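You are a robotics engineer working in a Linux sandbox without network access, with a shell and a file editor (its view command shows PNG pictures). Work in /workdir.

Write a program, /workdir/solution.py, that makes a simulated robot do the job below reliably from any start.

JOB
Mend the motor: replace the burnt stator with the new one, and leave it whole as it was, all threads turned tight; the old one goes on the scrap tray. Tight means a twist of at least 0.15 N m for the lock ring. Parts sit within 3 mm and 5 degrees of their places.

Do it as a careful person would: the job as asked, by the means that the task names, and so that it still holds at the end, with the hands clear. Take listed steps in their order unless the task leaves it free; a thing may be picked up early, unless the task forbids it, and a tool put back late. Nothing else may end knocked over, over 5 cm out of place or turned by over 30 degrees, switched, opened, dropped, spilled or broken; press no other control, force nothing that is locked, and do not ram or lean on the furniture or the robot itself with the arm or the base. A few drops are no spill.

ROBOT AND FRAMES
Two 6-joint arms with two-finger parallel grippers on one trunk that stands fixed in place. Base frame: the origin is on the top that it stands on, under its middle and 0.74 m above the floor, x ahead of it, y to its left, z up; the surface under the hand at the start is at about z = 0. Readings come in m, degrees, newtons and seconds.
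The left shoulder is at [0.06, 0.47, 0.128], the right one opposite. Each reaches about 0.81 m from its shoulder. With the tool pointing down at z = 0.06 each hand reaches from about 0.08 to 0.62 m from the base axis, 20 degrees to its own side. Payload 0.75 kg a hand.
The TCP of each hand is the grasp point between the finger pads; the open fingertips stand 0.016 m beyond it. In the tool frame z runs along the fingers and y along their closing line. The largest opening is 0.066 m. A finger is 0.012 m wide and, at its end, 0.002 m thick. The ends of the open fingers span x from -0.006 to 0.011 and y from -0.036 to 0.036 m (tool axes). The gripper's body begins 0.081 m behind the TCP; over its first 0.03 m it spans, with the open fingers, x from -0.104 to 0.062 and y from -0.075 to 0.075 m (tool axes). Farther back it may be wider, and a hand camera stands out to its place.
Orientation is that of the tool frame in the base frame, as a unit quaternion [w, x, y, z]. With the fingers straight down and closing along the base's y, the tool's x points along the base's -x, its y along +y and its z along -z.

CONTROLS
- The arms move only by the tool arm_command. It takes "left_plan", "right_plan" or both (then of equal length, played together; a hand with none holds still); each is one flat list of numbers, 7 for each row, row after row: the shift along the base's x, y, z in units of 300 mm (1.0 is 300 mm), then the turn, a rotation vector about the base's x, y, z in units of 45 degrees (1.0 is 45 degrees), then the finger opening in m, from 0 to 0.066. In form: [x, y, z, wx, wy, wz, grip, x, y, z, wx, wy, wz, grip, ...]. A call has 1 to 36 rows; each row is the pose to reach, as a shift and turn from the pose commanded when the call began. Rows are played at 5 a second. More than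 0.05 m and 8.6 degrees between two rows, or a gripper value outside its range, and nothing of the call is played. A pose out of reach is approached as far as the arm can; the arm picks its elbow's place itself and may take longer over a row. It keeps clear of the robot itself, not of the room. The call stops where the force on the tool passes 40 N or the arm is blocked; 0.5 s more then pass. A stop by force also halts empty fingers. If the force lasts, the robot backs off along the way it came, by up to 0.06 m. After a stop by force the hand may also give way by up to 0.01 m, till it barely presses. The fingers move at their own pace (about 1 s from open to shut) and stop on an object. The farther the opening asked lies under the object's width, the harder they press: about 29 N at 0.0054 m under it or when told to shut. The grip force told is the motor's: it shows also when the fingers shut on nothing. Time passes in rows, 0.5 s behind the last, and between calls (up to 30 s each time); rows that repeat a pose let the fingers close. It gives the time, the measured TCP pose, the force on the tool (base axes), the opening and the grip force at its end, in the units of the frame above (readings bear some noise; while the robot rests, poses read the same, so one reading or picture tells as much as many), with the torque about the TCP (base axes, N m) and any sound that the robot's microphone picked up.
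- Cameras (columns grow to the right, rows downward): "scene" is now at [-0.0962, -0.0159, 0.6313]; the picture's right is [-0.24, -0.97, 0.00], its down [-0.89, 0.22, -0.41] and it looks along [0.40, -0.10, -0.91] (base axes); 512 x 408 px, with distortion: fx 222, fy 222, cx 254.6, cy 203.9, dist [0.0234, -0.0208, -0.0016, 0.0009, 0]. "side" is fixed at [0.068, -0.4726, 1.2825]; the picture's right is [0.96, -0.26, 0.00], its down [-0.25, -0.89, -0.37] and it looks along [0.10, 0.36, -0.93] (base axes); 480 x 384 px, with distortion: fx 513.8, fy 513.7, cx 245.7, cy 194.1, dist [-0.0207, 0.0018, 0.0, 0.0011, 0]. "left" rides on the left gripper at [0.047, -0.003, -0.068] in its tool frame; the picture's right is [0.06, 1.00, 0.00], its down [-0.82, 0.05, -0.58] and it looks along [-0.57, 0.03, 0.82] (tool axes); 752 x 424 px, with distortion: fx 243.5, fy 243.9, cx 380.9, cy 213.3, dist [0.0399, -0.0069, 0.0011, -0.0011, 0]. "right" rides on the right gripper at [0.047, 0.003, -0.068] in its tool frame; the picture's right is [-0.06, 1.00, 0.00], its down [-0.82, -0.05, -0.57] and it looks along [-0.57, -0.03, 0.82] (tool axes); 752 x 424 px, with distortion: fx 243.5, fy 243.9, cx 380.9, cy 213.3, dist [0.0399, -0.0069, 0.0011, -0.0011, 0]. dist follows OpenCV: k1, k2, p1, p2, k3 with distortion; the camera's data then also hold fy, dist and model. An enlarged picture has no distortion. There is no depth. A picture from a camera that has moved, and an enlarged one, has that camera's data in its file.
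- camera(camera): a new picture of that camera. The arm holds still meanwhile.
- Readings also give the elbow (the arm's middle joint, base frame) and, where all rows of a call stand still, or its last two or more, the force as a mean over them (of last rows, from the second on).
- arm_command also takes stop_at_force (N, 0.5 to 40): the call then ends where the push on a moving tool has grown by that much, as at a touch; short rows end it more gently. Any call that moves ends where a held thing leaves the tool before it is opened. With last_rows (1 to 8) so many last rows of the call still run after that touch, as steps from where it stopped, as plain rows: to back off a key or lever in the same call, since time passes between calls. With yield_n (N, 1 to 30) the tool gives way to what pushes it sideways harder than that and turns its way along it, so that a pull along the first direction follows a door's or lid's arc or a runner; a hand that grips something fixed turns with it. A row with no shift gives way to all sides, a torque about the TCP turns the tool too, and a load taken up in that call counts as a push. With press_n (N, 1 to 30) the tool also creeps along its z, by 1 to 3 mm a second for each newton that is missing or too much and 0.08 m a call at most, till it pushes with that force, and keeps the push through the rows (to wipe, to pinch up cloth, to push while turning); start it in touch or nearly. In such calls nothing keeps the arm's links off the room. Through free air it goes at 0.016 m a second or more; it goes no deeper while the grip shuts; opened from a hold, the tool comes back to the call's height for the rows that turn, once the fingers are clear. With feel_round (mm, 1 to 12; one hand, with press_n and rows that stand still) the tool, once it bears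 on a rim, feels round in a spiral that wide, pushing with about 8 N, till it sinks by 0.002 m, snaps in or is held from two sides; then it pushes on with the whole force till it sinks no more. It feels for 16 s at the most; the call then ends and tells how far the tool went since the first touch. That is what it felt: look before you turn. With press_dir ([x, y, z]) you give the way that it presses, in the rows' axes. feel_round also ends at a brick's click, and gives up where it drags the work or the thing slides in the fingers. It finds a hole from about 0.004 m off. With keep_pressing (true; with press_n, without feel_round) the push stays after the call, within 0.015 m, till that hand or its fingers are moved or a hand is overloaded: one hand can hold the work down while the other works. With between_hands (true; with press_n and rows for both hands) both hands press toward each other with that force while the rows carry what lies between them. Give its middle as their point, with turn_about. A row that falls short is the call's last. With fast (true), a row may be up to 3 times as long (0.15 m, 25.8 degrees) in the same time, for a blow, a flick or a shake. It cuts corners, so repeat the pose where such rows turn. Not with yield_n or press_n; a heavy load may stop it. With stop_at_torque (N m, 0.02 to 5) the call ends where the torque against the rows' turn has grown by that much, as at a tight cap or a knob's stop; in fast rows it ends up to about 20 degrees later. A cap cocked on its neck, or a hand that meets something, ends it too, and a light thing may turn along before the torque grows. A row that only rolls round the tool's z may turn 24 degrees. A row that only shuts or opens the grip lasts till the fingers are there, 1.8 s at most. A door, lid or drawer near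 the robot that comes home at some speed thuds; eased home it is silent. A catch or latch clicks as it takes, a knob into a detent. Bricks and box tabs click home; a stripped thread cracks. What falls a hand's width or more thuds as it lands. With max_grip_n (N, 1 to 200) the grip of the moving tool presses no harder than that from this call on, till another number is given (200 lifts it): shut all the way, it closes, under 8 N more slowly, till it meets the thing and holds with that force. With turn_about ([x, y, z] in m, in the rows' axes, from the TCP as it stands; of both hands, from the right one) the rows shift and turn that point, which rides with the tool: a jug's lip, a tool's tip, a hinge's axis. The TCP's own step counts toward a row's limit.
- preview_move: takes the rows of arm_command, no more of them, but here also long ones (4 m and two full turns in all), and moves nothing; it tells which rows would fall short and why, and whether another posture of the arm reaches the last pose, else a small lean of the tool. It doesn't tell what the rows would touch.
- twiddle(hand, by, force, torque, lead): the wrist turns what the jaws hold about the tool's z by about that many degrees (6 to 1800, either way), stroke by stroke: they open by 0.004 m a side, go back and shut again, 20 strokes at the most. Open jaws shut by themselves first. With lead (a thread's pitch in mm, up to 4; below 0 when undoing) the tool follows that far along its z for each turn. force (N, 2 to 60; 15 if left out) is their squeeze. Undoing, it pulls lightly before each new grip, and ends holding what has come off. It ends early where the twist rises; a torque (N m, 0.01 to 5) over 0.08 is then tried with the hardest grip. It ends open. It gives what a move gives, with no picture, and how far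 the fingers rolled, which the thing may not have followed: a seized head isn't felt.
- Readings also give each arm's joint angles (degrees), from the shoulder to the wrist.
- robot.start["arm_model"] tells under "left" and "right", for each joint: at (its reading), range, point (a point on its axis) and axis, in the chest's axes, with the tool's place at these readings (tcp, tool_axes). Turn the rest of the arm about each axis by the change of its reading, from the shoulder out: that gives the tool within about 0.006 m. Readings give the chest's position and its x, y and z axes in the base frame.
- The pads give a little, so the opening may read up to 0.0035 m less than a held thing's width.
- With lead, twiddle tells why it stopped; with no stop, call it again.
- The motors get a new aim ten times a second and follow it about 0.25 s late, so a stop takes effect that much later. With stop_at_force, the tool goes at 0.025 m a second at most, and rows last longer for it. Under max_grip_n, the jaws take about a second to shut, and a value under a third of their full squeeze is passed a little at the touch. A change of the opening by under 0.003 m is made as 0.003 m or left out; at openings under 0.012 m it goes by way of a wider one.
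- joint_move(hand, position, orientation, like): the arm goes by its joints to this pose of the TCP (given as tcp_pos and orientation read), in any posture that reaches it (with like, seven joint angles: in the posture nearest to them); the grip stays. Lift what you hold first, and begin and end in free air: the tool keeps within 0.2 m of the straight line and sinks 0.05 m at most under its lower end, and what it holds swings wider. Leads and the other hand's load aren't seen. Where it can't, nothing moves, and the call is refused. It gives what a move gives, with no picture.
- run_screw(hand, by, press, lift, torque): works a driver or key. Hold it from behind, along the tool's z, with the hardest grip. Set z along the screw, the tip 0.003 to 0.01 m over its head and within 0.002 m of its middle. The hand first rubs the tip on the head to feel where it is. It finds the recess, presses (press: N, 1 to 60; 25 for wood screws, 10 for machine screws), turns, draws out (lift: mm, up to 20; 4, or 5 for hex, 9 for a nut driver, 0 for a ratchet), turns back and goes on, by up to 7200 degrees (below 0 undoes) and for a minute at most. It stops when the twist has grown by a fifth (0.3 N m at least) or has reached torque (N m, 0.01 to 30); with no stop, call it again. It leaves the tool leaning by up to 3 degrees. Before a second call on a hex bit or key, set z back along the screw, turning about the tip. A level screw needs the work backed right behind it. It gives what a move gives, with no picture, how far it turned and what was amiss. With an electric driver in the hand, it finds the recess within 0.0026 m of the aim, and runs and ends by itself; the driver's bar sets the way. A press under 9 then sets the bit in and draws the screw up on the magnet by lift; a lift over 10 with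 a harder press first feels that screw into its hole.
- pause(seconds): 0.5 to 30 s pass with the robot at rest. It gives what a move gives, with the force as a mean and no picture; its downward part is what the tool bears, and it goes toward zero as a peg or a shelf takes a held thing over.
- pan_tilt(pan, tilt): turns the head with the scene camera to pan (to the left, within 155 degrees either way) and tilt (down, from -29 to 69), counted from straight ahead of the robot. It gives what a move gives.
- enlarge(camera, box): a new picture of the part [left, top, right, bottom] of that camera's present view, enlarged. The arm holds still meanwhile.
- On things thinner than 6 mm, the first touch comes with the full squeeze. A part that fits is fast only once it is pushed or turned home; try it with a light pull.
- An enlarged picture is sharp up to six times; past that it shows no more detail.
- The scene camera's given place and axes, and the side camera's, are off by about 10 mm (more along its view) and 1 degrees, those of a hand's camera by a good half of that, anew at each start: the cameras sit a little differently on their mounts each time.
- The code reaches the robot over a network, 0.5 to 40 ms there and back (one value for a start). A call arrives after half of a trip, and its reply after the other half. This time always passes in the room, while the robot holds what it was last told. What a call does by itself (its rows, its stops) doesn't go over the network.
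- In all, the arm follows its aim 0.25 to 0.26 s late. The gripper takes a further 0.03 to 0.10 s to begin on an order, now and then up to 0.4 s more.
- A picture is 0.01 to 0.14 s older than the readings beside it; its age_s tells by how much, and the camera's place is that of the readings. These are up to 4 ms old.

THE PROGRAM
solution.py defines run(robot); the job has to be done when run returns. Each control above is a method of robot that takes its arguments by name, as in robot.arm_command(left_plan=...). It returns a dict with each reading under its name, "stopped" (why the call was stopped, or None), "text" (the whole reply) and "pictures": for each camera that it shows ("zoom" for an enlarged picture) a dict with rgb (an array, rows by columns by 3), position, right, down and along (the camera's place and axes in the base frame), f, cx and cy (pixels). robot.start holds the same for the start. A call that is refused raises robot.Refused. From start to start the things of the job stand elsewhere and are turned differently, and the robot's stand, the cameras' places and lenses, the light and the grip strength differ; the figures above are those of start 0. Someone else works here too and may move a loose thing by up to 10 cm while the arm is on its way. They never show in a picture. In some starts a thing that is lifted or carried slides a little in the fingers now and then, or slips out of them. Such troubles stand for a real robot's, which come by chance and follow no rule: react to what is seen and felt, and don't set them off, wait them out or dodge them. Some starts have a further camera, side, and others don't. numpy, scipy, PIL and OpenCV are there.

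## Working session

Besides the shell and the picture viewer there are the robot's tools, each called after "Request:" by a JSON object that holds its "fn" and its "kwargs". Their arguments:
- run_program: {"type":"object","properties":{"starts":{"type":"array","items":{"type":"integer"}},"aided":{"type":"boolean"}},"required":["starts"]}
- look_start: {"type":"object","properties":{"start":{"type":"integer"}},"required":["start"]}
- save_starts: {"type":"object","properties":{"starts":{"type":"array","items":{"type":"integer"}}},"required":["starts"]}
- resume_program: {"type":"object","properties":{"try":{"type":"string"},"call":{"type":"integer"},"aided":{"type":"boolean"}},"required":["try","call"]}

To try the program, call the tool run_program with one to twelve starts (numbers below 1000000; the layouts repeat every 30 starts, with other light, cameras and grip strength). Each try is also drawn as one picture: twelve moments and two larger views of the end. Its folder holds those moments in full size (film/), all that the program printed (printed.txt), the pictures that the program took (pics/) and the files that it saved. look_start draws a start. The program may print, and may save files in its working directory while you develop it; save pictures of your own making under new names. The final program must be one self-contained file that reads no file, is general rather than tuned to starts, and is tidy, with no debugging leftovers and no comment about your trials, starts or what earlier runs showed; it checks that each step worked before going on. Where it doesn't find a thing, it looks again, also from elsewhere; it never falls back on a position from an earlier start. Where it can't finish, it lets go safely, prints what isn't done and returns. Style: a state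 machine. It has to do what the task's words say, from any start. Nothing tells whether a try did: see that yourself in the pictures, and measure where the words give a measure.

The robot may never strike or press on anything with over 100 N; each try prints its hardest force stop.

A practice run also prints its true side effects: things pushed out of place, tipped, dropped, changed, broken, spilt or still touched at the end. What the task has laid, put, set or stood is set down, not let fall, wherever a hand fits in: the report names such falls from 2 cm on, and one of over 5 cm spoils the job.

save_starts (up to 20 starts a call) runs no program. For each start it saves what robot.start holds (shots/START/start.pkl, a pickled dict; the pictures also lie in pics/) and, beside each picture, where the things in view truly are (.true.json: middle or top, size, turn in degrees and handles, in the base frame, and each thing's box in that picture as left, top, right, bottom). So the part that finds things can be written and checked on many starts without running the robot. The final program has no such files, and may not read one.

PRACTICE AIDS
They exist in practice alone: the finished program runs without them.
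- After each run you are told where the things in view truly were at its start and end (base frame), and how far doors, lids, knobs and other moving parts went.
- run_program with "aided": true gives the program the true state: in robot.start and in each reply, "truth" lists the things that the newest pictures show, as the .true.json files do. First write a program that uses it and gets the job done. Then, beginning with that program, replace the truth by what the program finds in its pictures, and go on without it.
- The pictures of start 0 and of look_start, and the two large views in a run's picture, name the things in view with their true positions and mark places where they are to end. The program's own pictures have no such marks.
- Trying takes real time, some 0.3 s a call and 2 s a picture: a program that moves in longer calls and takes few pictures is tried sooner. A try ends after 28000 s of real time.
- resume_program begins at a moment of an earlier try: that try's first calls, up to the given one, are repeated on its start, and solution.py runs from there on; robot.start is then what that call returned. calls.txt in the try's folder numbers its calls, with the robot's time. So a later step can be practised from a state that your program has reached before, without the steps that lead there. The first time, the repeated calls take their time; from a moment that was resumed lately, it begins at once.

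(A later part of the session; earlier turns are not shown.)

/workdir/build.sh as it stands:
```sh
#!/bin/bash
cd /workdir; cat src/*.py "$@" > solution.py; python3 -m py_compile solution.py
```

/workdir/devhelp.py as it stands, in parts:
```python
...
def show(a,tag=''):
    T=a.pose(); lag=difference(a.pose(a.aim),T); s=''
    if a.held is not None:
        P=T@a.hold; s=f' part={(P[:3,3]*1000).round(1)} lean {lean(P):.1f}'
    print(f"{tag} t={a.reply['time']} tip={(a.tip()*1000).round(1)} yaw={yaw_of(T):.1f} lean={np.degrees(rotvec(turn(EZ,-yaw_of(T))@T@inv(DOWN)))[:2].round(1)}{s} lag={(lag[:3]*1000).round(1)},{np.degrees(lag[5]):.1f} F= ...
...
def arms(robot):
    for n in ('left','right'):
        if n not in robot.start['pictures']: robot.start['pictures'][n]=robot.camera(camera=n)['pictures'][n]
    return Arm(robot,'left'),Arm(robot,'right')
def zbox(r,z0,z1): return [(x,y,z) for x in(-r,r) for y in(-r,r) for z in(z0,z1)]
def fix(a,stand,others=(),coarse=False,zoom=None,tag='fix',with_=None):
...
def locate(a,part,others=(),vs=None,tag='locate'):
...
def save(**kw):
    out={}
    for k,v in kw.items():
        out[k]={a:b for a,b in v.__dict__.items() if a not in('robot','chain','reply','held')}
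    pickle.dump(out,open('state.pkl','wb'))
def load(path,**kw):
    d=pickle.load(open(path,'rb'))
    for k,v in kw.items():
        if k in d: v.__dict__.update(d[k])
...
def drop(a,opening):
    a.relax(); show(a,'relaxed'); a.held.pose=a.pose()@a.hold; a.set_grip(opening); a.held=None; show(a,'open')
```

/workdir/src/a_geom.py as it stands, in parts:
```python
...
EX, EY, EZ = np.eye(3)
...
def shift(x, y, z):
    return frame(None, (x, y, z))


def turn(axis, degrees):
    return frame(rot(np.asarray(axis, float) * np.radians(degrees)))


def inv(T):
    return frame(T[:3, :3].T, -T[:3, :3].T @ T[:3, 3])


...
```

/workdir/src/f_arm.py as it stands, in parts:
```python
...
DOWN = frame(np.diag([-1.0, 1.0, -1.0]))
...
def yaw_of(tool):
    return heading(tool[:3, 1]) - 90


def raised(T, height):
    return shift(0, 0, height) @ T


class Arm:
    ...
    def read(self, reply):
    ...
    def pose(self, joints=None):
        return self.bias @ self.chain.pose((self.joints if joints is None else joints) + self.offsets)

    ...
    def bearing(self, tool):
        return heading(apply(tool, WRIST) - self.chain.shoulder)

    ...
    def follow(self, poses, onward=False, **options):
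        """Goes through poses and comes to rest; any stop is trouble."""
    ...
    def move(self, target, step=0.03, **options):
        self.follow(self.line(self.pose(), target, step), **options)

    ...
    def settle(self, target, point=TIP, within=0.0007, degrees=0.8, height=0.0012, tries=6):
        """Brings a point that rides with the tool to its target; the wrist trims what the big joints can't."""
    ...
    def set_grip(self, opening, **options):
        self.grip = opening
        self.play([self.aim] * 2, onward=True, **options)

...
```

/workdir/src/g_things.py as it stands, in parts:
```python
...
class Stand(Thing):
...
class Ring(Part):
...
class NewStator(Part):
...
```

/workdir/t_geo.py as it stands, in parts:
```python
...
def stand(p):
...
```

Request:
{"fn": "resume_program", "kwargs": {"try": "018_start19", "call": 366, "aided": true}}

```text
start 19: the program ran to its end; ended at 469 s after 173 calls; force stops 0; side effects: km lock is still touched; picture: runs/023_start19/film.png
truly, at the start (base frame, m): thrust stand middle [0.227, -0.067, 0.043], turned -73.0 degrees; new stator middle [0.285, 0.229, 0.012], turned -95.0 degrees; lock ring middle [0.227, -0.067, 0.08], turned -73.0 degrees; propeller rotor middle [0.227, -0.067, 0.087], turned -73.0 degrees; wire guard middle [0.227, -0.067, 0.085], turned -73.0 degrees; burnt stator middle [0.227, -0.067, 0.069], turned -73.0 degrees; scrap tray top [0.293, -0.324, 0.004], turned -94.0 degrees; motor leaflet middle [0.503, -0.083, 0.133], turned -96.0 degrees; spares tray middle [0.285, 0.229, 0.007], turned -95.0 degrees; scrap tray middle [0.293, -0.324, 0.014], turned -94.0 degrees
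truly, at the end (base frame, m): thrust stand middle [0.22, -0.072, 0.043], turned -74.0 degrees; new stator middle [0.219, -0.072, 0.069], turned -139.0 degrees; lock ring middle [0.22, -0.072, 0.083], turned 14.0 degrees; propeller rotor middle [0.199, -0.227, 0.027], turned -74.0 degrees; wire guard middle [0.47, -0.455, 0.073], turned -135.0 degrees; burnt stator middle [0.292, -0.325, 0.012], turned -73.0 degrees; scrap tray top [0.292, -0.324, 0.004], turned -94.0 degrees; spares tray middle [0.285, 0.229, 0.007], turned -95.0 degrees; scrap tray middle [0.292, -0.324, 0.014], turned -94.0 degrees; motor leaflet middle [0.524, -0.093, 0.133], turned -90.0 degrees
 -0.2  -0.  -22.7] F[ 0.4 -0.5  0.9]
  [ -0.1  -0.1 -25. ] F[ 0.6 -0.3  2.2]
  [  0.2  -0.7 -25.2] F[ 1.1 -1.3  8.1]
relaxed t=421.8 tip=[227.1 -67.6  67.6] yaw=-72.5 lean=[  0.2 -17.7] part=[227.1 -67.7  62.1] lean 0.4 lag=[ 0.1  0.  -0. ],0.0 F=[-0.5  3.4  4.9] T=[ 0.19  0.12 -0.08] w=0.0296 gf=33.3 
open t=422.9 tip=[227.2 -69.   68.1] yaw=-72.5 lean=[  0.2 -18.1] lag=[ 0.1  1.4 -0.5],0.0 F=[-0.4  4.9  1.4] T=[ 0.06 -0.03  0.01] w=0.0445 gf=0.0 
fix share 0.91 doubt 0.10 corr [ 0.2 -0.3 -0.1] [0.1  0.01 0.01]
locate new stator share 0.80 doubt 0.20 at [226.9 -66.9  62.9] moved [-0.1  0.1  0.7] lean 0.2 yaw -73.0 turn None
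fingers 1.0
fix share 0.92 doubt 0.21 corr [ 3.  -6.9 -0.3] [-1.28  1.56  3.61]
fix share 0.91 doubt 0.21 corr [0.  0.1 0. ] [0.   0.01 0.01]
locate lock ring share 0.82 doubt 0.22 at [278.3 -50.5  13.3] moved [-0.7  1.5  1.3] lean 0.5 yaw -0.0 turn None
locate lock ring share 0.86 doubt 0.19 at [278.3 -50.6  13.6] moved [-0.1 -0.1  0.3] lean 0.1 yaw -0.0 turn None
False [-5.1718  0.1851 -1.5609]
grip t=448.1 tip=[277.7 -52.3  12.8] yaw=-252.3 lean=[0.3 0.9] part=[278.3 -50.6  13.6] lean 0.1 lag=[0.8 1.  2.9],-0.8 F=[16.3  5.7 16.1] T=[-0.34  0.71 -0.09] w=0.022 gf=33.6 
over t=452.8 tip=[227.8 -63.9 111.8] yaw=-209.8 lean=[ 0.5 -1.2] part=[227.1 -62.2 112.7] lean 2.0 lag=[-0.5 -4.6 -5.6],0.5 F=[2.5 8.3 0.1] T=[-0.08 -0.02  0.04] w=0.022 gf=32.9 
fix share 0.18 doubt 0.39 corr [ 2.2 -1.8 -1.7] [1.43 0.52 0.61]
   held share 0.96 doubt 0.35 [-0.8  1.1  0.4] [-1.   0.7 -0. ] in tool [ 0.2  0.  15.5]
fix share 0.86 doubt 0.12 corr [5.9 5.7 1.5] [-1.46 -0.68 -0.12]
   held share 0.98 doubt 0.34 [-0.2 -0.1  0.3] [ 0.5 -0.5  0. ] in tool [ 0.  -0.1 15.8]
 [5.1 6.6 8.7]-0 [1.7 2.6 8.4]-0 [-0.6 -0.1  5.6]1 [-0.1  0.3  3.2]1 [0.2 1.1 2.3]3 [0.1 0.9 1. ]3 [-0.5 -0.7 -1.6]1 [-0.5 -0.5 -1.7]1 [ 0.3  0.7 -2. ]7 [ 0.1  0.5 -2.2]6 [-0.2 -0.5 -4.1]2
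  [-0.2 -0.4 -4.4] F[-0.1  0.8  2.4]
  [-0.2 -0.2 -6.6] F[0.3 1.5 2.2]
  [-0.5 -0.2 -7.1] F[2.2 3.  9.4]
True
on t=469.1 tip=[228.6 -68.5  80.1] yaw=-209.3 lean=[2.1 1.2] part=[226.5 -67.2  80.2] lean 2.5 lag=[ 0.3 -0.2 -3. ],-0.1 F=[2.2 3.  9.4] T=[-0.05  0.04  0.01] w=0.022 gf=33.2 
fix share 0.86 doubt 0.11 corr [ 0.2  0.  -0. ] [-0.05 -0.15 -0.05]
   held share 1.00 doubt 0.32 [0.2 0.  0.1] [1.4 0.1 0. ] in tool [ 0.2 -0.1 15.9]
on t=469.1 tip=[228.9 -68.5  80.1] yaw=-209.3 lean=[2.1 1.3] part=[226.9 -67.3  80.1] lean 1.3 lag=[ 0.3 -0.2 -3. ],-0.1 F=[2.2 3.  9.4] T=[-0.05  0.04  0.01] w=0.022 gf=33.2
```

```bash
cd /workdir; grep -v '^  \[.*F\[.* [0-3]\.[0-9]\]$' runs/023_start19/printed.txt; tail -3 runs/023_start19/calls.txt
```

```text
fix share 0.90 doubt 0.13 corr [-0.2  0.1 -0.4] [ 0.05  0.01 -0.02]
   held share 0.83 doubt 0.23 [-1.4 -0.2  0.9] [ 0.8 -0.  -0.2] in tool [ 4.   0.1 21.3]
fix share 0.91 doubt 0.12 corr [ 0.  -0.2  0.4] [-0.08 -0.03  0.03]
   held share 0.82 doubt 0.22 [ 0.1 -0.  -0.1] [ 0.   0.1 -0. ] in tool [ 4.1  0.1 21.2]
fix share 0.90 doubt 0.12 corr [-0.  0.  0.] [-0.01 -0.05 -0.05]
   held share 0.82 doubt 0.23 [0. 0. 0.] [-0.  0.  0.] in tool [ 4.1  0.1 21.2]
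 [-0.3  0.5  8. ]1 [-0.4  0.4  0. ]2 [-0.3 -0.2 -1.9]2 [-0.  -0.2 -4.8]2
  [ 0.2 -0.7 -6.2] F[ 0.4 -1.4  2. ]
  [  0.1  -0.1 -25. ] F[-0.1  0.6  5.2]
  [  0.1  -0.4 -25.1] F[-1.7 -1.1 11.1]
fix share 0.87 doubt 0.12 corr [-0.2  0.1 -0. ] [0.05 0.03 0.08]
   held share 0.83 doubt 0.23 [-0. -0. -0.] [ 0.1 -0.4 -0. ] in tool [ 4.1  0.1 21.2]
fix share 0.90 doubt 0.13 corr [ 0.3 -0.  -0.2] [ 0.03  0.01 -0.06]
   held share 0.85 doubt 0.22 [ 0.  -0.  -0.1] [ 0.1 -0.1 -0. ] in tool [ 4.1  0.  21.1]
 [0.4 0.7 8.8]0 [ 0.6 -0.2  7. ]1 [-1.3  0.2  3.3]1 [-1.2 -0.1  3. ]1 [-0.8 -0.5  1.9]1 [-0.6 -0.8  1.5]2 [ 1.2  0.2 -1.3]2 [-0.  -0.  -2.3]1 [-0.3  0.  -3.4]1 [-0.1 -0.8 -5. ]2
  [-0.4 -0.3 -8.7] F[ 0.1 -1.8  2. ]
  [ -0.2  -0.6 -16.4] F[ 0.9 -0.9  2. ]
  [  0.   -0.8 -25.3] F[-0.3  1.2  7. ]
  [  0.   -0.9 -25.3] F[ 0.6 -0.1 10.1]
fix share 0.86 doubt 0.12 corr [0.1 0.1 0.1] [-0.   -0.02  0.05]
   held share 0.85 doubt 0.23 [ 0. -0. -0.] [ 0.1  0.  -0. ] in tool [ 4.1  0.  21.1]
fix share 0.87 doubt 0.12 corr [-0.2 -0.2  0.3] [-0.05  0.01 -0.05]
   held share 0.85 doubt 0.22 [-0.1  0.   0.1] [-0.2 -0.4  0.1] in tool [ 4.   0.1 21.2]
 [-1.1 -1.4 11.2]-2 [-0.3 -0.5  8.8]2 [-0.7  0.1  6.4]0 [0.1 0.2 5.3]1 [-0.6 -0.5  4.4]2 [-0.7 -0.5  3.4]1 [-1.  -0.1  2.8]2 [0.7 0.1 1.5]2 [-0.6  0.3 -0.3]1 [-0.6  0.1 -1. ]1 [-0.4 -0.7 -2.3]3 [ 0.1 -0.  -5.7]1
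  [  0.3  -0.5 -25.1] F[ 0.4 -1.6  5.2]
  [  0.6  -1.1 -25.2] F[ 0.7 -2.4 10. ]
fix share 0.86 doubt 0.12 corr [-0.1 -0.   0. ] [0.01 0.01 0.04]
   held share 0.83 doubt 0.22 [ 0.  -0.  -0.1] [ 0.1  0.2 -0. ] in tool [ 4.   0.  21.2]
fix share 0.90 doubt 0.12 corr [ 0.1  0.2 -0. ] [-0.02  0.01 -0.  ]
   held share 0.87 doubt 0.22 [ 0.  -0.1  0.1] [ 0.4  0.1 -0.1] in tool [ 4.1 -0.1 21.2]
 [0.2 0.5 7.4]3 [-0.2 -0.7  5.8]1 [-0.8  0.2  4.1]2 [-0.7  0.1  4. ]2 [ 0.3 -0.2  1.5]2 [-0.6  0.   0.1]2 [-0.4 -0.1 -0.7]2 [-0.5 -0.2 -2.1]2 [-0.4 -0.5 -4.1]3
  [-0.5 -0.4 -6.5] F[ 1.8 -1.3  3. ]
  [ -0.1  -0.  -15.4] F[-0.1  0.8  1. ]
  [  0.2  -0.7 -25.2] F[ 1.1 -1.3  8.1]
relaxed t=421.8 tip=[227.1 -67.6  67.6] yaw=-72.5 lean=[  0.2 -17.7] part=[227.1 -67.7  62.1] lean 0.4 lag=[ 0.1  0.  -0. ],0.0 F=[-0.5  3.4  4.9] T=[ 0.19  0.12 -0.08] w=0.0296 gf=33.3 
open t=422.9 tip=[227.2 -69.   68.1] yaw=-72.5 lean=[  0.2 -18.1] lag=[ 0.1  1.4 -0.5],0.0 F=[-0.4  4.9  1.4] T=[ 0.06 -0.03  0.01] w=0.0445 gf=0.0 
fix share 0.91 doubt 0.10 corr [ 0.2 -0.3 -0.1] [0.1  0.01 0.01]
locate new stator share 0.80 doubt 0.20 at [226.9 -66.9  62.9] moved [-0.1  0.1  0.7] lean 0.2 yaw -73.0 turn None
fingers 1.0
fix share 0.92 doubt 0.21 corr [ 3.  -6.9 -0.3] [-1.28  1.56  3.61]
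fix share 0.91 doubt 0.21 corr [0.  0.1 0. ] [0.   0.01 0.01]
locate lock ring share 0.82 doubt 0.22 at [278.3 -50.5  13.3] moved [-0.7  1.5  1.3] lean 0.5 yaw -0.0 turn None
locate lock ring share 0.86 doubt 0.19 at [278.3 -50.6  13.6] moved [-0.1 -0.1  0.3] lean 0.1 yaw -0.0 turn None
False [-5.1718  0.1851 -1.5609]
grip t=448.1 tip=[277.7 -52.3  12.8] yaw=-252.3 lean=[0.3 0.9] part=[278.3 -50.6  13.6] lean 0.1 lag=[0.8 1.  2.9],-0.8 F=[16.3  5.7 16.1] T=[-0.34  0.71 -0.09] w=0.022 gf=33.6 
over t=452.8 tip=[227.8 -63.9 111.8] yaw=-209.8 lean=[ 0.5 -1.2] part=[227.1 -62.2 112.7] lean 2.0 lag=[-0.5 -4.6 -5.6],0.5 F=[2.5 8.3 0.1] T=[-0.08 -0.02  0.04] w=0.022 gf=32.9 
fix share 0.18 doubt 0.39 corr [ 2.2 -1.8 -1.7] [1.43 0.52 0.61]
   held share 0.96 doubt 0.35 [-0.8  1.1  0.4] [-1.   0.7 -0. ] in tool [ 0.2  0.  15.5]
fix share 0.86 doubt 0.12 corr [5.9 5.7 1.5] [-1.46 -0.68 -0.12]
   held share 0.98 doubt 0.34 [-0.2 -0.1  0.3] [ 0.5 -0.5  0. ] in tool [ 0.  -0.1 15.8]
 [5.1 6.6 8.7]-0 [1.7 2.6 8.4]-0 [-0.6 -0.1  5.6]1 [-0.1  0.3  3.2]1 [0.2 1.1 2.3]3 [0.1 0.9 1. ]3 [-0.5 -0.7 -1.6]1 [-0.5 -0.5 -1.7]1 [ 0.3  0.7 -2. ]7 [ 0.1  0.5 -2.2]6 [-0.2 -0.5 -4.1]2
  [-0.5 -0.2 -7.1] F[2.2 3.  9.4]
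True
on t=469.1 tip=[228.6 -68.5  80.1] yaw=-209.3 lean=[2.1 1.2] part=[226.5 -67.2  80.2] lean 2.5 lag=[ 0.3 -0.2 -3. ],-0.1 F=[2.2 3.  9.4] T=[-0.05  0.04  0.01] w=0.022 gf=33.2 
fix share 0.86 doubt 0.11 corr [ 0.2  0.  -0. ] [-0.05 -0.15 -0.05]
   held share 1.00 doubt 0.32 [0.2 0.  0.1] [1.4 0.1 0. ] in tool [ 0.2 -0.1 15.9]
on t=469.1 tip=[228.9 -68.5  80.1] yaw=-209.3 lean=[2.1 1.3] part=[226.9 -67.3  80.1] lean 1.3 lag=[ 0.3 -0.2 -3. ],-0.1 F=[2.2 3.  9.4] T=[-0.05  0.04  0.01] w=0.022 gf=33.2 
537 469.1 s arm_command
538 469.1 s camera
539 469.1 s enlarge
```

```bash
cd /workdir; cat > e.py <<'EOF'


def run(robot):
    l,a=arms(robot); stand=Stand(); part=NewStator(); ring=Ring(); load('/workdir/runs/023_start19/state.pkl',left=l,right=a,stand=stand,spare=part,ring=ring); a.read(robot.start); a.held=ring
    S=stand.pose; c=S[:3,3]; P=np.array([.002,0,.016])
    drop(a,.04)
    def axial(z,yaw): return shift(*(c+z*EZ))@turn(EZ,yaw)@DOWN@shift(*-P)
    b=a.bearing(a.pose()); ring.pose=raised(S,.0802)
    def look():
        vs=fix(a,stand,[part,ring],zoom=zbox(.025,.05,.09)); locate(a,ring,vs=vs)
    total=0
    for stroke in range(6):
        z=ring.pose[2,3]+.0025
        a.move(axial(z+.012,yaw_of(a.pose())),.01); look(); a.move(axial(z+.012,b+150)); look(); z=ring.pose[2,3]+.0025; T=axial(z,b+150); a.move(T,.005); print(a.settle(T,P))
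        a.set_grip(0); a.held,a.hold=ring,inv(a.pose())@ring.pose; show(a,'grip'); T=a.pose(); M=shift(*c)
        a.follow([raised(T,-.0015)])
        for k in range(10):
            poses=[M@turn(EZ,-d)@inv(M)@raised(T,-.0015-d/360*.001) for d in 30*k+np.arange(7.5,31,7.5)]
            a.follow(poses,True); total+=30; show(a,f'{total}')
            if abs(a.torque[2])>.25: break
        if abs(a.torque[2])>.25: break
        drop(a,.04)
    save(left=l,right=a,stand=stand,spare=part,ring=ring)
EOF
./build.sh devhelp.py e.py
```

```text
(no output)
```

Request:
{"fn": "resume_program", "kwargs": {"try": "023_start19", "call": 539, "aided": true}}

```text
start 19: the program crashed; ended at 609 s after 103 calls; force stops 0; side effects: none; picture: runs/024_start19/film.png
truly, at the start (base frame, m): thrust stand middle [0.227, -0.067, 0.043], turned -73.0 degrees; new stator middle [0.285, 0.229, 0.012], turned -95.0 degrees; lock ring middle [0.227, -0.067, 0.08], turned -73.0 degrees; propeller rotor middle [0.227, -0.067, 0.087], turned -73.0 degrees; wire guard middle [0.227, -0.067, 0.085], turned -73.0 degrees; burnt stator middle [0.227, -0.067, 0.069], turned -73.0 degrees; scrap tray top [0.293, -0.324, 0.004], turned -94.0 degrees; motor leaflet middle [0.503, -0.083, 0.133], turned -96.0 degrees; spares tray middle [0.285, 0.229, 0.007], turned -95.0 degrees; scrap tray middle [0.293, -0.324, 0.014], turned -94.0 degrees
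truly, at the end (base frame, m): thrust stand middle [0.219, -0.077, 0.043], turned -74.0 degrees; new stator middle [0.218, -0.077, 0.069], turned -139.0 degrees; lock ring middle [0.219, -0.077, 0.08], turned -15.0 degrees; propeller rotor middle [0.199, -0.227, 0.027], turned -74.0 degrees; wire guard middle [0.47, -0.455, 0.073], turned -135.0 degrees; burnt stator middle [0.292, -0.325, 0.012], turned -73.0 degrees; scrap tray top [0.292, -0.324, 0.004], turned -94.0 degrees; spares tray middle [0.285, 0.229, 0.007], turned -95.0 degrees; scrap tray middle [0.292, -0.324, 0.014], turned -94.0 degrees; motor leaflet middle [0.524, -0.093, 0.133], turned -90.0 degrees
-0.2 -0.2] part=[226.7 -67.1  77.7] lean 1.3 lag=[ 0.4  0.3 -0.3],-0.2 F=[ 2.1  7.9 -0.5] T=[-0.07  0.04 -0.04] w=0.022 gf=32.2 
930 t=594.3 tip=[227.  -66.6  80.3] yaw=-172.1 lean=[-0.2  0.1] part=[226.6 -66.6  77.9] lean 1.1 lag=[ 0.2 -0.4 -1.8],0.3 F=[-0.5 -3.4  0. ] T=[0.05 0.09 0.09] w=0.022 gf=32.6 
960 t=595.9 tip=[227.2 -66.2  80.2] yaw=-201.6 lean=[-0.2  0.6] part=[227.  -66.   77.7] lean 0.9 lag=[ 0.1 -0.9 -1.7],-0.2 F=[-1.  -4.7 -0.4] T=[0.12 0.1  0.1 ] w=0.022 gf=32.6 
990 t=597.4 tip=[227.4 -66.   79.9] yaw=-231.6 lean=[-0.5  1.2] part=[227.3 -65.7  77.4] lean 1.2 lag=[-0.  -1.3 -1.4],-0.2 F=[-0.7 -3.9 -0.7] T=[0.12 0.13 0.07] w=0.022 gf=32.7 
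1020 t=599.0 tip=[227.7 -65.9  79.9] yaw=-261.6 lean=[-0.9  1.6] part=[227.7 -65.6  77.5] lean 1.8 lag=[-0.3 -1.6 -1.5],-0.2 F=[ 0.2 -3.  -0.6] T=[ 0.04 -0.05  0.07] w=0.022 gf=33.2 
1050 t=600.5 tip=[227.9 -66.1  79.8] yaw=68.4 lean=[-1.5  1.5] part=[228.1 -65.9  77.4] lean 2.2 lag=[-0.8 -1.6 -1.5],-0.1 F=[-1.2 -4.9 -0.6] T=[0.21 0.09 0.12] w=0.022 gf=32.6 
1080 t=602.0 tip=[228.4 -66.3  79.6] yaw=38.3 lean=[-1.9  1.5] part=[228.6 -66.2  77.2] lean 2.6 lag=[-1.5 -1.5 -1.4],-0.1 F=[-0.5 -4.5  0.5] T=[ 0.23 -0.07  0.11] w=0.022 gf=33.5 
1110 t=603.5 tip=[228.6 -66.7  79.9] yaw=8.8 lean=[-2.3  0.9] part=[228.9 -66.8  77.4] lean 2.9 lag=[-1.9 -1.  -1.8],-0.6 F=[2.1 5.2 0.2] T=[0.1  0.01 0.24] w=0.022 gf=33.3 
1140 t=605.1 tip=[225.  -65.7  79.7] yaw=-21.6 lean=[-2.3  1. ] part=[225.2 -65.9  77.3] lean 3.0 lag=[ 1.4 -1.7 -1.7],-0.2 F=[ 3.  10.   0.1] T=[ 0.02 -0.01  0.19] w=0.0224 gf=32.8 
1170 t=606.6 tip=[223.1 -61.   79.4] yaw=-51.0 lean=[-1.7  1.3] part=[223.1 -61.2  76.9] lean 2.4 lag=[ 3.2 -6.  -1.4],-0.8 F=[ 5.2 15.6 -0.3] T=[-0.01  0.15  0.24] w=0.0217 gf=32.5 
Traceback (most recent call last):
  File "solution.py", line 1003, in run
    a.follow(poses,True); total+=30; show(a,f'{total}')
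    ~~~~~~~~^^^^^^^^^^^^
  File "solution.py", line 613, in follow
    if self.play(rows, onward, **options):
       ~~~~~~~~~^^^^^^^^^^^^^^^^^^^^^^^^^
  File "solution.py", line 605, in play
    raise Trouble(f"the {self.name} arm was stopped: {stop}")
<run_path>.Trouble: the right arm was stopped: stopped in row 5 (right hand): the held thing left the tool; the commanded pose is now the measured one
```

```bash
cd /workdir; sed 's/part=.*lag/lag/' runs/024_start19/printed.txt; tail -3 runs/024_start19/calls.txt
```

```text
relaxed t=470.4 tip=[228.9 -68.6  80.1] yaw=-209.3 lean=[1.8 1.3] lag=[ 0.1  0.3 -0.1],-0.0 F=[ 0.3  1.1 -3.4] T=[ 0.1  -0.01  0.05] w=0.022 gf=33.1 
open t=471.5 tip=[228.8 -69.1  80.6] yaw=-209.3 lean=[1.9 1.3] lag=[ 0.2  0.7 -0.6],0.0 F=[-1.  -0.8 -2.6] T=[ 0.06 -0.02  0.  ] w=0.0403 gf=0.0 
fix share 0.88 doubt 0.10 corr [-0.2  0.   0. ] [0.01 0.1  0.06]
locate lock ring share 0.91 doubt 0.30 at [226.8 -67.5  80.1] moved [-0.2 -0.5 -0.1] lean 0.5 yaw -73.0 turn None
fix share 0.85 doubt 0.10 corr [-0.1  0.9 -0. ] [ 0.05 -0.29 -0.08]
locate lock ring share 0.87 doubt 0.28 at [226.6 -67.4  80.2] moved [-0.1  0.1  0.1] lean 0.4 yaw -73.0 turn None
True
grip t=484.0 tip=[226.9 -66.9  81.4] yaw=-141.7 lean=[ 0.3 -0. ] lag=[0.6 0.2 1.3],-0.2 F=[0.9 1.4 2.8] T=[0.07 0.08 0.01] w=0.022 gf=33.4 
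30 t=486.6 tip=[227.2 -66.5  81.3] yaw=-171.4 lean=[0.6 0. ] lag=[-0.2 -0.4 -1.5],-0.3 F=[-2.2 -6.8  0.3] T=[0.02 0.07 0.08] w=0.022 gf=33.2 
60 t=488.1 tip=[227.2 -66.4  81.1] yaw=-201.7 lean=[0.5 0.7] lag=[ 0.1 -0.6 -1.4],-0.0 F=[-3.4 -8.1  0.9] T=[0.24 0.04 0.02] w=0.022 gf=33.6 
90 t=489.6 tip=[227.4 -66.3  81. ] yaw=-231.7 lean=[0.3 1.2] lag=[-0.1 -0.9 -1.3],-0.1 F=[-2.4 -6.5 -1.6] T=[0.18 0.08 0.09] w=0.022 gf=32.4 
120 t=491.2 tip=[227.7 -66.6  81. ] yaw=-261.7 lean=[-0.  2.] lag=[-0.3 -1.  -1.3],-0.0 F=[-3.4 -5.4  2.8] T=[-0.03 -0.06  0.06] w=0.022 gf=33.5 
150 t=492.7 tip=[227.7 -66.4  80.9] yaw=68.2 lean=[-0.7  1.7] lag=[-0.5 -1.2 -1.4],0.0 F=[-0.4  1.7 -1.4] T=[0.11 0.14 0.1 ] w=0.022 gf=33.0 
180 t=494.2 tip=[227.6 -66.7  81. ] yaw=38.7 lean=[-1.3  1.4] lag=[-0.6 -1.  -1.6],-0.4 F=[-0.4 -0.5 -5. ] T=[ 0.24 -0.05  0.09] w=0.022 gf=33.1 
210 t=495.8 tip=[227.5 -66.6  81.1] yaw=8.6 lean=[-1.8  1.2] lag=[-0.7 -1.2 -1.8],-0.3 F=[-0.3  0.6 -6.3] T=[0.37 0.02 0.08] w=0.022 gf=32.9 
240 t=497.3 tip=[227.7 -66.7  80.9] yaw=-21.5 lean=[-2.5  0.4] lag=[-1.1 -1.2 -1.6],-0.2 F=[1.7 3.4 1.7] T=[0.15 0.03 0.08] w=0.022 gf=32.4 
270 t=498.8 tip=[227.3 -66.7  80.8] yaw=-51.0 lean=[-2.2 -0.4] lag=[-0.9 -1.  -1.7],-0.7 F=[ 2.7  5.1 -0.1] T=[ 0.07 -0.17  0.12] w=0.022 gf=33.1 
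300 t=500.4 tip=[227.3 -66.6  80.8] yaw=-81.0 lean=[-1.7 -0.9] lag=[-1.  -0.7 -1.9],-0.8 F=[3.  8.  1.5] T=[-0.03 -0.08  0.1 ] w=0.022 gf=33.3 
relaxed t=501.5 tip=[227.2 -66.7  80.9] yaw=-80.8 lean=[-3.5 -2.2] lag=[-0.4 -0.4 -0.1],-0.2 F=[-4.4 -5.7 -1.5] T=[ 0.18 -0.31 -0.04] w=0.0224 gf=32.9 
open t=502.6 tip=[228. -67.  81.] yaw=-81.1 lean=[-3.7 -2. ] lag=[-1.3 -0.1 -0.2],0.1 F=[-2.6 -4.1 -0.4] T=[-0.03 -0.04 -0.05] w=0.0403 gf=0.0 
fix share 0.93 doubt 0.11 corr [-0.8  0.1  0. ] [0.33 0.03 0.07]
locate lock ring share 0.84 doubt 0.32 at [226.6 -67.6  78.6] moved [-0.8 -0.3 -1.1] lean 2.8 yaw -12.0 turn None
fix share 0.80 doubt 0.10 corr [ 1.  -0.4 -0.2] [-0.24  0.02 -0.09]
locate lock ring share 0.88 doubt 0.27 at [226.8 -67.1  79.5] moved [0.1 0.4 0.9] lean 1.8 yaw -12.0 turn None
True
grip t=518.7 tip=[226.  -67.6  80.4] yaw=-142.1 lean=[-0.3 -0.4] lag=[1.3 0.7 1.6],0.1 F=[-1.3 -3.4 -0.4] T=[ 0.01 -0.12 -0.06] w=0.022 gf=32.8 
330 t=521.1 tip=[226.1 -66.9  80.2] yaw=-172.0 lean=[-0.2  0.1] lag=[-0.1 -0.1 -1.4],-0.1 F=[-0.6 -5.6  2.9] T=[-0.02  0.15  0.05] w=0.022 gf=33.0 
360 t=522.6 tip=[226.5 -66.1  80. ] yaw=-202.1 lean=[-0.3  0.9] lag=[-0.1 -0.5 -1.2],0.0 F=[-2.2 -5.6 -1.6] T=[0.13 0.1  0.09] w=0.022 gf=33.5 
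390 t=524.3 tip=[226.8 -65.3  80. ] yaw=-232.1 lean=[-0.6  1.6] lag=[ 0.1 -1.1 -1.2],0.0 F=[-1.8 -6.7 -0.7] T=[0.19 0.1  0.07] w=0.022 gf=32.7 
420 t=525.8 tip=[227.6 -65.3  79.9] yaw=-262.0 lean=[-0.8  2. ] lag=[-0.4 -1.3 -1.2],-0.0 F=[-3.  -4.6 -2.1] T=[0.19 0.11 0.06] w=0.022 gf=33.1 
450 t=527.3 tip=[228.2 -65.5  79.8] yaw=68.2 lean=[-1.5  2.4] lag=[-0.7 -1.3 -1.2],-0.2 F=[-1.7 -6.4 -1.2] T=[0.26 0.11 0.09] w=0.022 gf=32.3 
480 t=528.9 tip=[228.8 -66.1  79.6] yaw=37.9 lean=[-2.1  2.1] lag=[-1.1 -1.2 -1.1],0.1 F=[-1.4 -3.7  0.1] T=[0.21 0.11 0.07] w=0.022 gf=32.4 
510 t=530.4 tip=[229.1 -67.   79.2] yaw=8.4 lean=[-2.7  1.9] lag=[-1.5 -0.8 -0.8],-0.5 F=[1.5 6.5 2. ] T=[ 0.03 -0.01  0.09] w=0.0224 gf=32.7 
540 t=532.0 tip=[228.8 -67.7  79.3] yaw=-21.8 lean=[-3.2  1.3] lag=[-1.6 -0.4 -1. ],-0.2 F=[2.7 5.3 1.6] T=[ 0.15 -0.04  0.14] w=0.0224 gf=32.9 
570 t=533.5 tip=[228.5 -68.4  79. ] yaw=-51.9 lean=[-2.7  0.4] lag=[-1.6  0.2 -0.9],-0.1 F=[2.6 5.6 2.5] T=[-0.11 -0.13  0.11] w=0.0224 gf=32.7 
600 t=535.0 tip=[227.8 -68.4  79.1] yaw=-82.2 lean=[-2.1  0. ] lag=[-1.3  0.3 -1. ],0.2 F=[1.3 3.2 0.6] T=[ 0.05 -0.05  0.08] w=0.0224 gf=33.7 
relaxed t=536.1 tip=[227.7 -68.5  79.2] yaw=-82.1 lean=[-3.6  0.2] lag=[-0.3  0.  -0.1],-0.1 F=[-4.  -6.3  0.3] T=[ 0.08 -0.45 -0.03] w=0.0224 gf=32.7 
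open t=537.3 tip=[227.5 -68.   79.3] yaw=-82.3 lean=[-3.8  0.4] lag=[-0.2 -0.4 -0.2],0.1 F=[-1.6 -5.   0.6] T=[-0.07 -0.02  0.05] w=0.0403 gf=0.0 
fix share 0.93 doubt 0.11 corr [-0.6  0.5  0.3] [ 0.28 -0.02  0.09]
locate lock ring share 0.86 doubt 0.29 at [226.7 -67.4  78. ] moved [-0.9  0.2 -0.3] lean 2.2 yaw 48.0 turn None
fix share 0.80 doubt 0.10 corr [ 0.7 -0.3 -0.1] [-0.23  0.   -0.1 ]
locate lock ring share 0.86 doubt 0.27 at [226.7 -67.1  78.5] moved [0.  0.3 0.5] lean 0.9 yaw 47.9 turn None
False
grip t=558.1 tip=[227.2 -66.9  81.2] yaw=-142.2 lean=[-0.3 -0.5] lag=[0.2 0.2 0. ],0.2 F=[-1.7 -4.4 -0.4] T=[-0.04 -0.15 -0.06] w=0.022 gf=33.3 
630 t=560.5 tip=[227.  -66.5  81.2] yaw=-172.0 lean=[-0.4 -0.3] lag=[ 0.3 -0.5 -1.6],-0.2 F=[-0.8 -2.7  4.8] T=[0.   0.15 0.06] w=0.022 gf=33.7 
660 t=562.1 tip=[227.1 -66.2  81. ] yaw=-201.9 lean=[-0.3  0.5] lag=[ 0.3 -1.  -1.4],-0.3 F=[-1.5 -5.7  3.5] T=[0.21 0.04 0.12] w=0.022 gf=33.7 
690 t=563.6 tip=[227.4 -66.   81.1] yaw=-231.6 lean=[-0.6  0.4] lag=[-0.1 -1.4 -1.6],-0.6 F=[-1.6 -5.8  2. ] T=[0.09 0.08 0.07] w=0.022 gf=33.6 
720 t=565.1 tip=[227.4 -66.   80.7] yaw=-262.0 lean=[-0.8  0.7] lag=[-0.2 -1.5 -1.3],-0.2 F=[-0.6 -4.6  1.1] T=[0.14 0.15 0.05] w=0.022 gf=33.0 
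750 t=566.7 tip=[227.8 -66.1  80.6] yaw=68.3 lean=[-1.4  1.1] lag=[-0.8 -1.6 -1.3],-0.4 F=[ 0.  -4.1  1. ] T=[0.22 0.08 0.08] w=0.022 gf=33.0 
780 t=568.3 tip=[228.2 -66.5  80.6] yaw=38.4 lean=[-1.9  1. ] lag=[-1.4 -1.2 -1.3],-0.6 F=[-1.7 -7.1  0.5] T=[0.25 0.01 0.11] w=0.022 gf=32.7 
810 t=569.8 tip=[228.1 -66.7  80.3] yaw=8.5 lean=[-2.4  0.6] lag=[-1.5 -1.  -1.2],-0.7 F=[-1.  -4.8  0.3] T=[ 0.28 -0.09  0.1 ] w=0.022 gf=32.8 
840 t=571.4 tip=[227.8 -66.8  80.1] yaw=-21.8 lean=[-2.7  0.3] lag=[-1.5 -0.6 -1. ],-0.4 F=[-1.1 -1.   5.4] T=[ 0.01 -0.14  0.15] w=0.022 gf=32.9 
870 t=572.9 tip=[227.7 -66.9  80. ] yaw=-52.0 lean=[-2.2 -0.4] lag=[-1.3 -0.2 -1. ],-0.2 F=[2.8 6.9 3.3] T=[-0.17  0.01  0.12] w=0.022 gf=32.2 
900 t=574.4 tip=[227.6 -66.9  79.8] yaw=-81.8 lean=[-1.8 -0.9] lag=[-1.  0. -1.],-0.4 F=[2.3 2.3 3. ] T=[-0.17  0.06  0.11] w=0.022 gf=33.5 
relaxed t=575.5 tip=[227.6 -67.   79.6] yaw=-81.7 lean=[-2.9 -1.1] lag=[-0.3 -0.   0.2],-0.2 F=[-4.5 -8.9 -0.3] T=[-0.01 -0.36 -0.03] w=0.0224 gf=32.9 
open t=576.7 tip=[226.5 -65.9  79.8] yaw=-81.5 lean=[-3.3 -1. ] lag=[ 0.6 -1.2  0. ],-0.3 F=[-3.5 -7.3 -1.2] T=[ 0.03 -0.08 -0.02] w=0.0403 gf=0.0 
fix share 0.93 doubt 0.11 corr [-1.   0.3 -0.1] [0.19 0.08 0.04]
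locate lock ring share 0.85 doubt 0.30 at [226.7 -67.3  77.3] moved [-0.7  0.3  0.4] lean 2.2 yaw 108.5 turn None
fix share 0.80 doubt 0.10 corr [ 1.1 -0.3  0. ] [-0.24 -0.11  0.02]
locate lock ring share 0.90 doubt 0.27 at [226.7 -67.1  77.7] moved [0.  0.2 0.4] lean 1.3 yaw 108.5 turn None
True
grip t=591.8 tip=[227.  -66.9  80.1] yaw=-141.8 lean=[-0.2 -0.2] lag=[ 0.4  0.3 -0.3],-0.2 F=[ 2.1  7.9 -0.5] T=[-0.07  0.04 -0.04] w=0.022 gf=32.2 
930 t=594.3 tip=[227.  -66.6  80.3] yaw=-172.1 lean=[-0.2  0.1] lag=[ 0.2 -0.4 -1.8],0.3 F=[-0.5 -3.4  0. ] T=[0.05 0.09 0.09] w=0.022 gf=32.6 
960 t=595.9 tip=[227.2 -66.2  80.2] yaw=-201.6 lean=[-0.2  0.6] lag=[ 0.1 -0.9 -1.7],-0.2 F=[-1.  -4.7 -0.4] T=[0.12 0.1  0.1 ] w=0.022 gf=32.6 
990 t=597.4 tip=[227.4 -66.   79.9] yaw=-231.6 lean=[-0.5  1.2] lag=[-0.  -1.3 -1.4],-0.2 F=[-0.7 -3.9 -0.7] T=[0.12 0.13 0.07] w=0.022 gf=32.7 
1020 t=599.0 tip=[227.7 -65.9  79.9] yaw=-261.6 lean=[-0.9  1.6] lag=[-0.3 -1.6 -1.5],-0.2 F=[ 0.2 -3.  -0.6] T=[ 0.04 -0.05  0.07] w=0.022 gf=33.2 
1050 t=600.5 tip=[227.9 -66.1  79.8] yaw=68.4 lean=[-1.5  1.5] lag=[-0.8 -1.6 -1.5],-0.1 F=[-1.2 -4.9 -0.6] T=[0.21 0.09 0.12] w=0.022 gf=32.6 
1080 t=602.0 tip=[228.4 -66.3  79.6] yaw=38.3 lean=[-1.9  1.5] lag=[-1.5 -1.5 -1.4],-0.1 F=[-0.5 -4.5  0.5] T=[ 0.23 -0.07  0.11] w=0.022 gf=33.5 
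1110 t=603.5 tip=[228.6 -66.7  79.9] yaw=8.8 lean=[-2.3  0.9] lag=[-1.9 -1.  -1.8],-0.6 F=[2.1 5.2 0.2] T=[0.1  0.01 0.24] w=0.022 gf=33.3 
1140 t=605.1 tip=[225.  -65.7  79.7] yaw=-21.6 lean=[-2.3  1. ] lag=[ 1.4 -1.7 -1.7],-0.2 F=[ 3.  10.   0.1] T=[ 0.02 -0.01  0.19] w=0.0224 gf=32.8 
1170 t=606.6 tip=[223.1 -61.   79.4] yaw=-51.0 lean=[-1.7  1.3] lag=[ 3.2 -6.  -1.4],-0.8 F=[ 5.2 15.6 -0.3] T=[-0.01  0.15  0.24] w=0.0217 gf=32.5 
Traceback (most recent call last):
  File "solution.py", line 1003, in run
    a.follow(poses,True); total+=30; show(a,f'{total}')
    ~~~~~~~~^^^^^^^^^^^^
  File "solution.py", line 613, in follow
    if self.play(rows, onward, **options):
       ~~~~~~~~~^^^^^^^^^^^^^^^^^^^^^^^^^
  File "solution.py", line 605, in play
    raise Trouble(f"the {self.name} arm was stopped: {stop}")
<run_path>.Trouble: the right arm was stopped: stopped in row 5 (right hand): the held thing left the tool; the commanded pose is now the measured one
640 605.1 s arm_command
641 606.6 s arm_command
642 608.6 s arm_command
```

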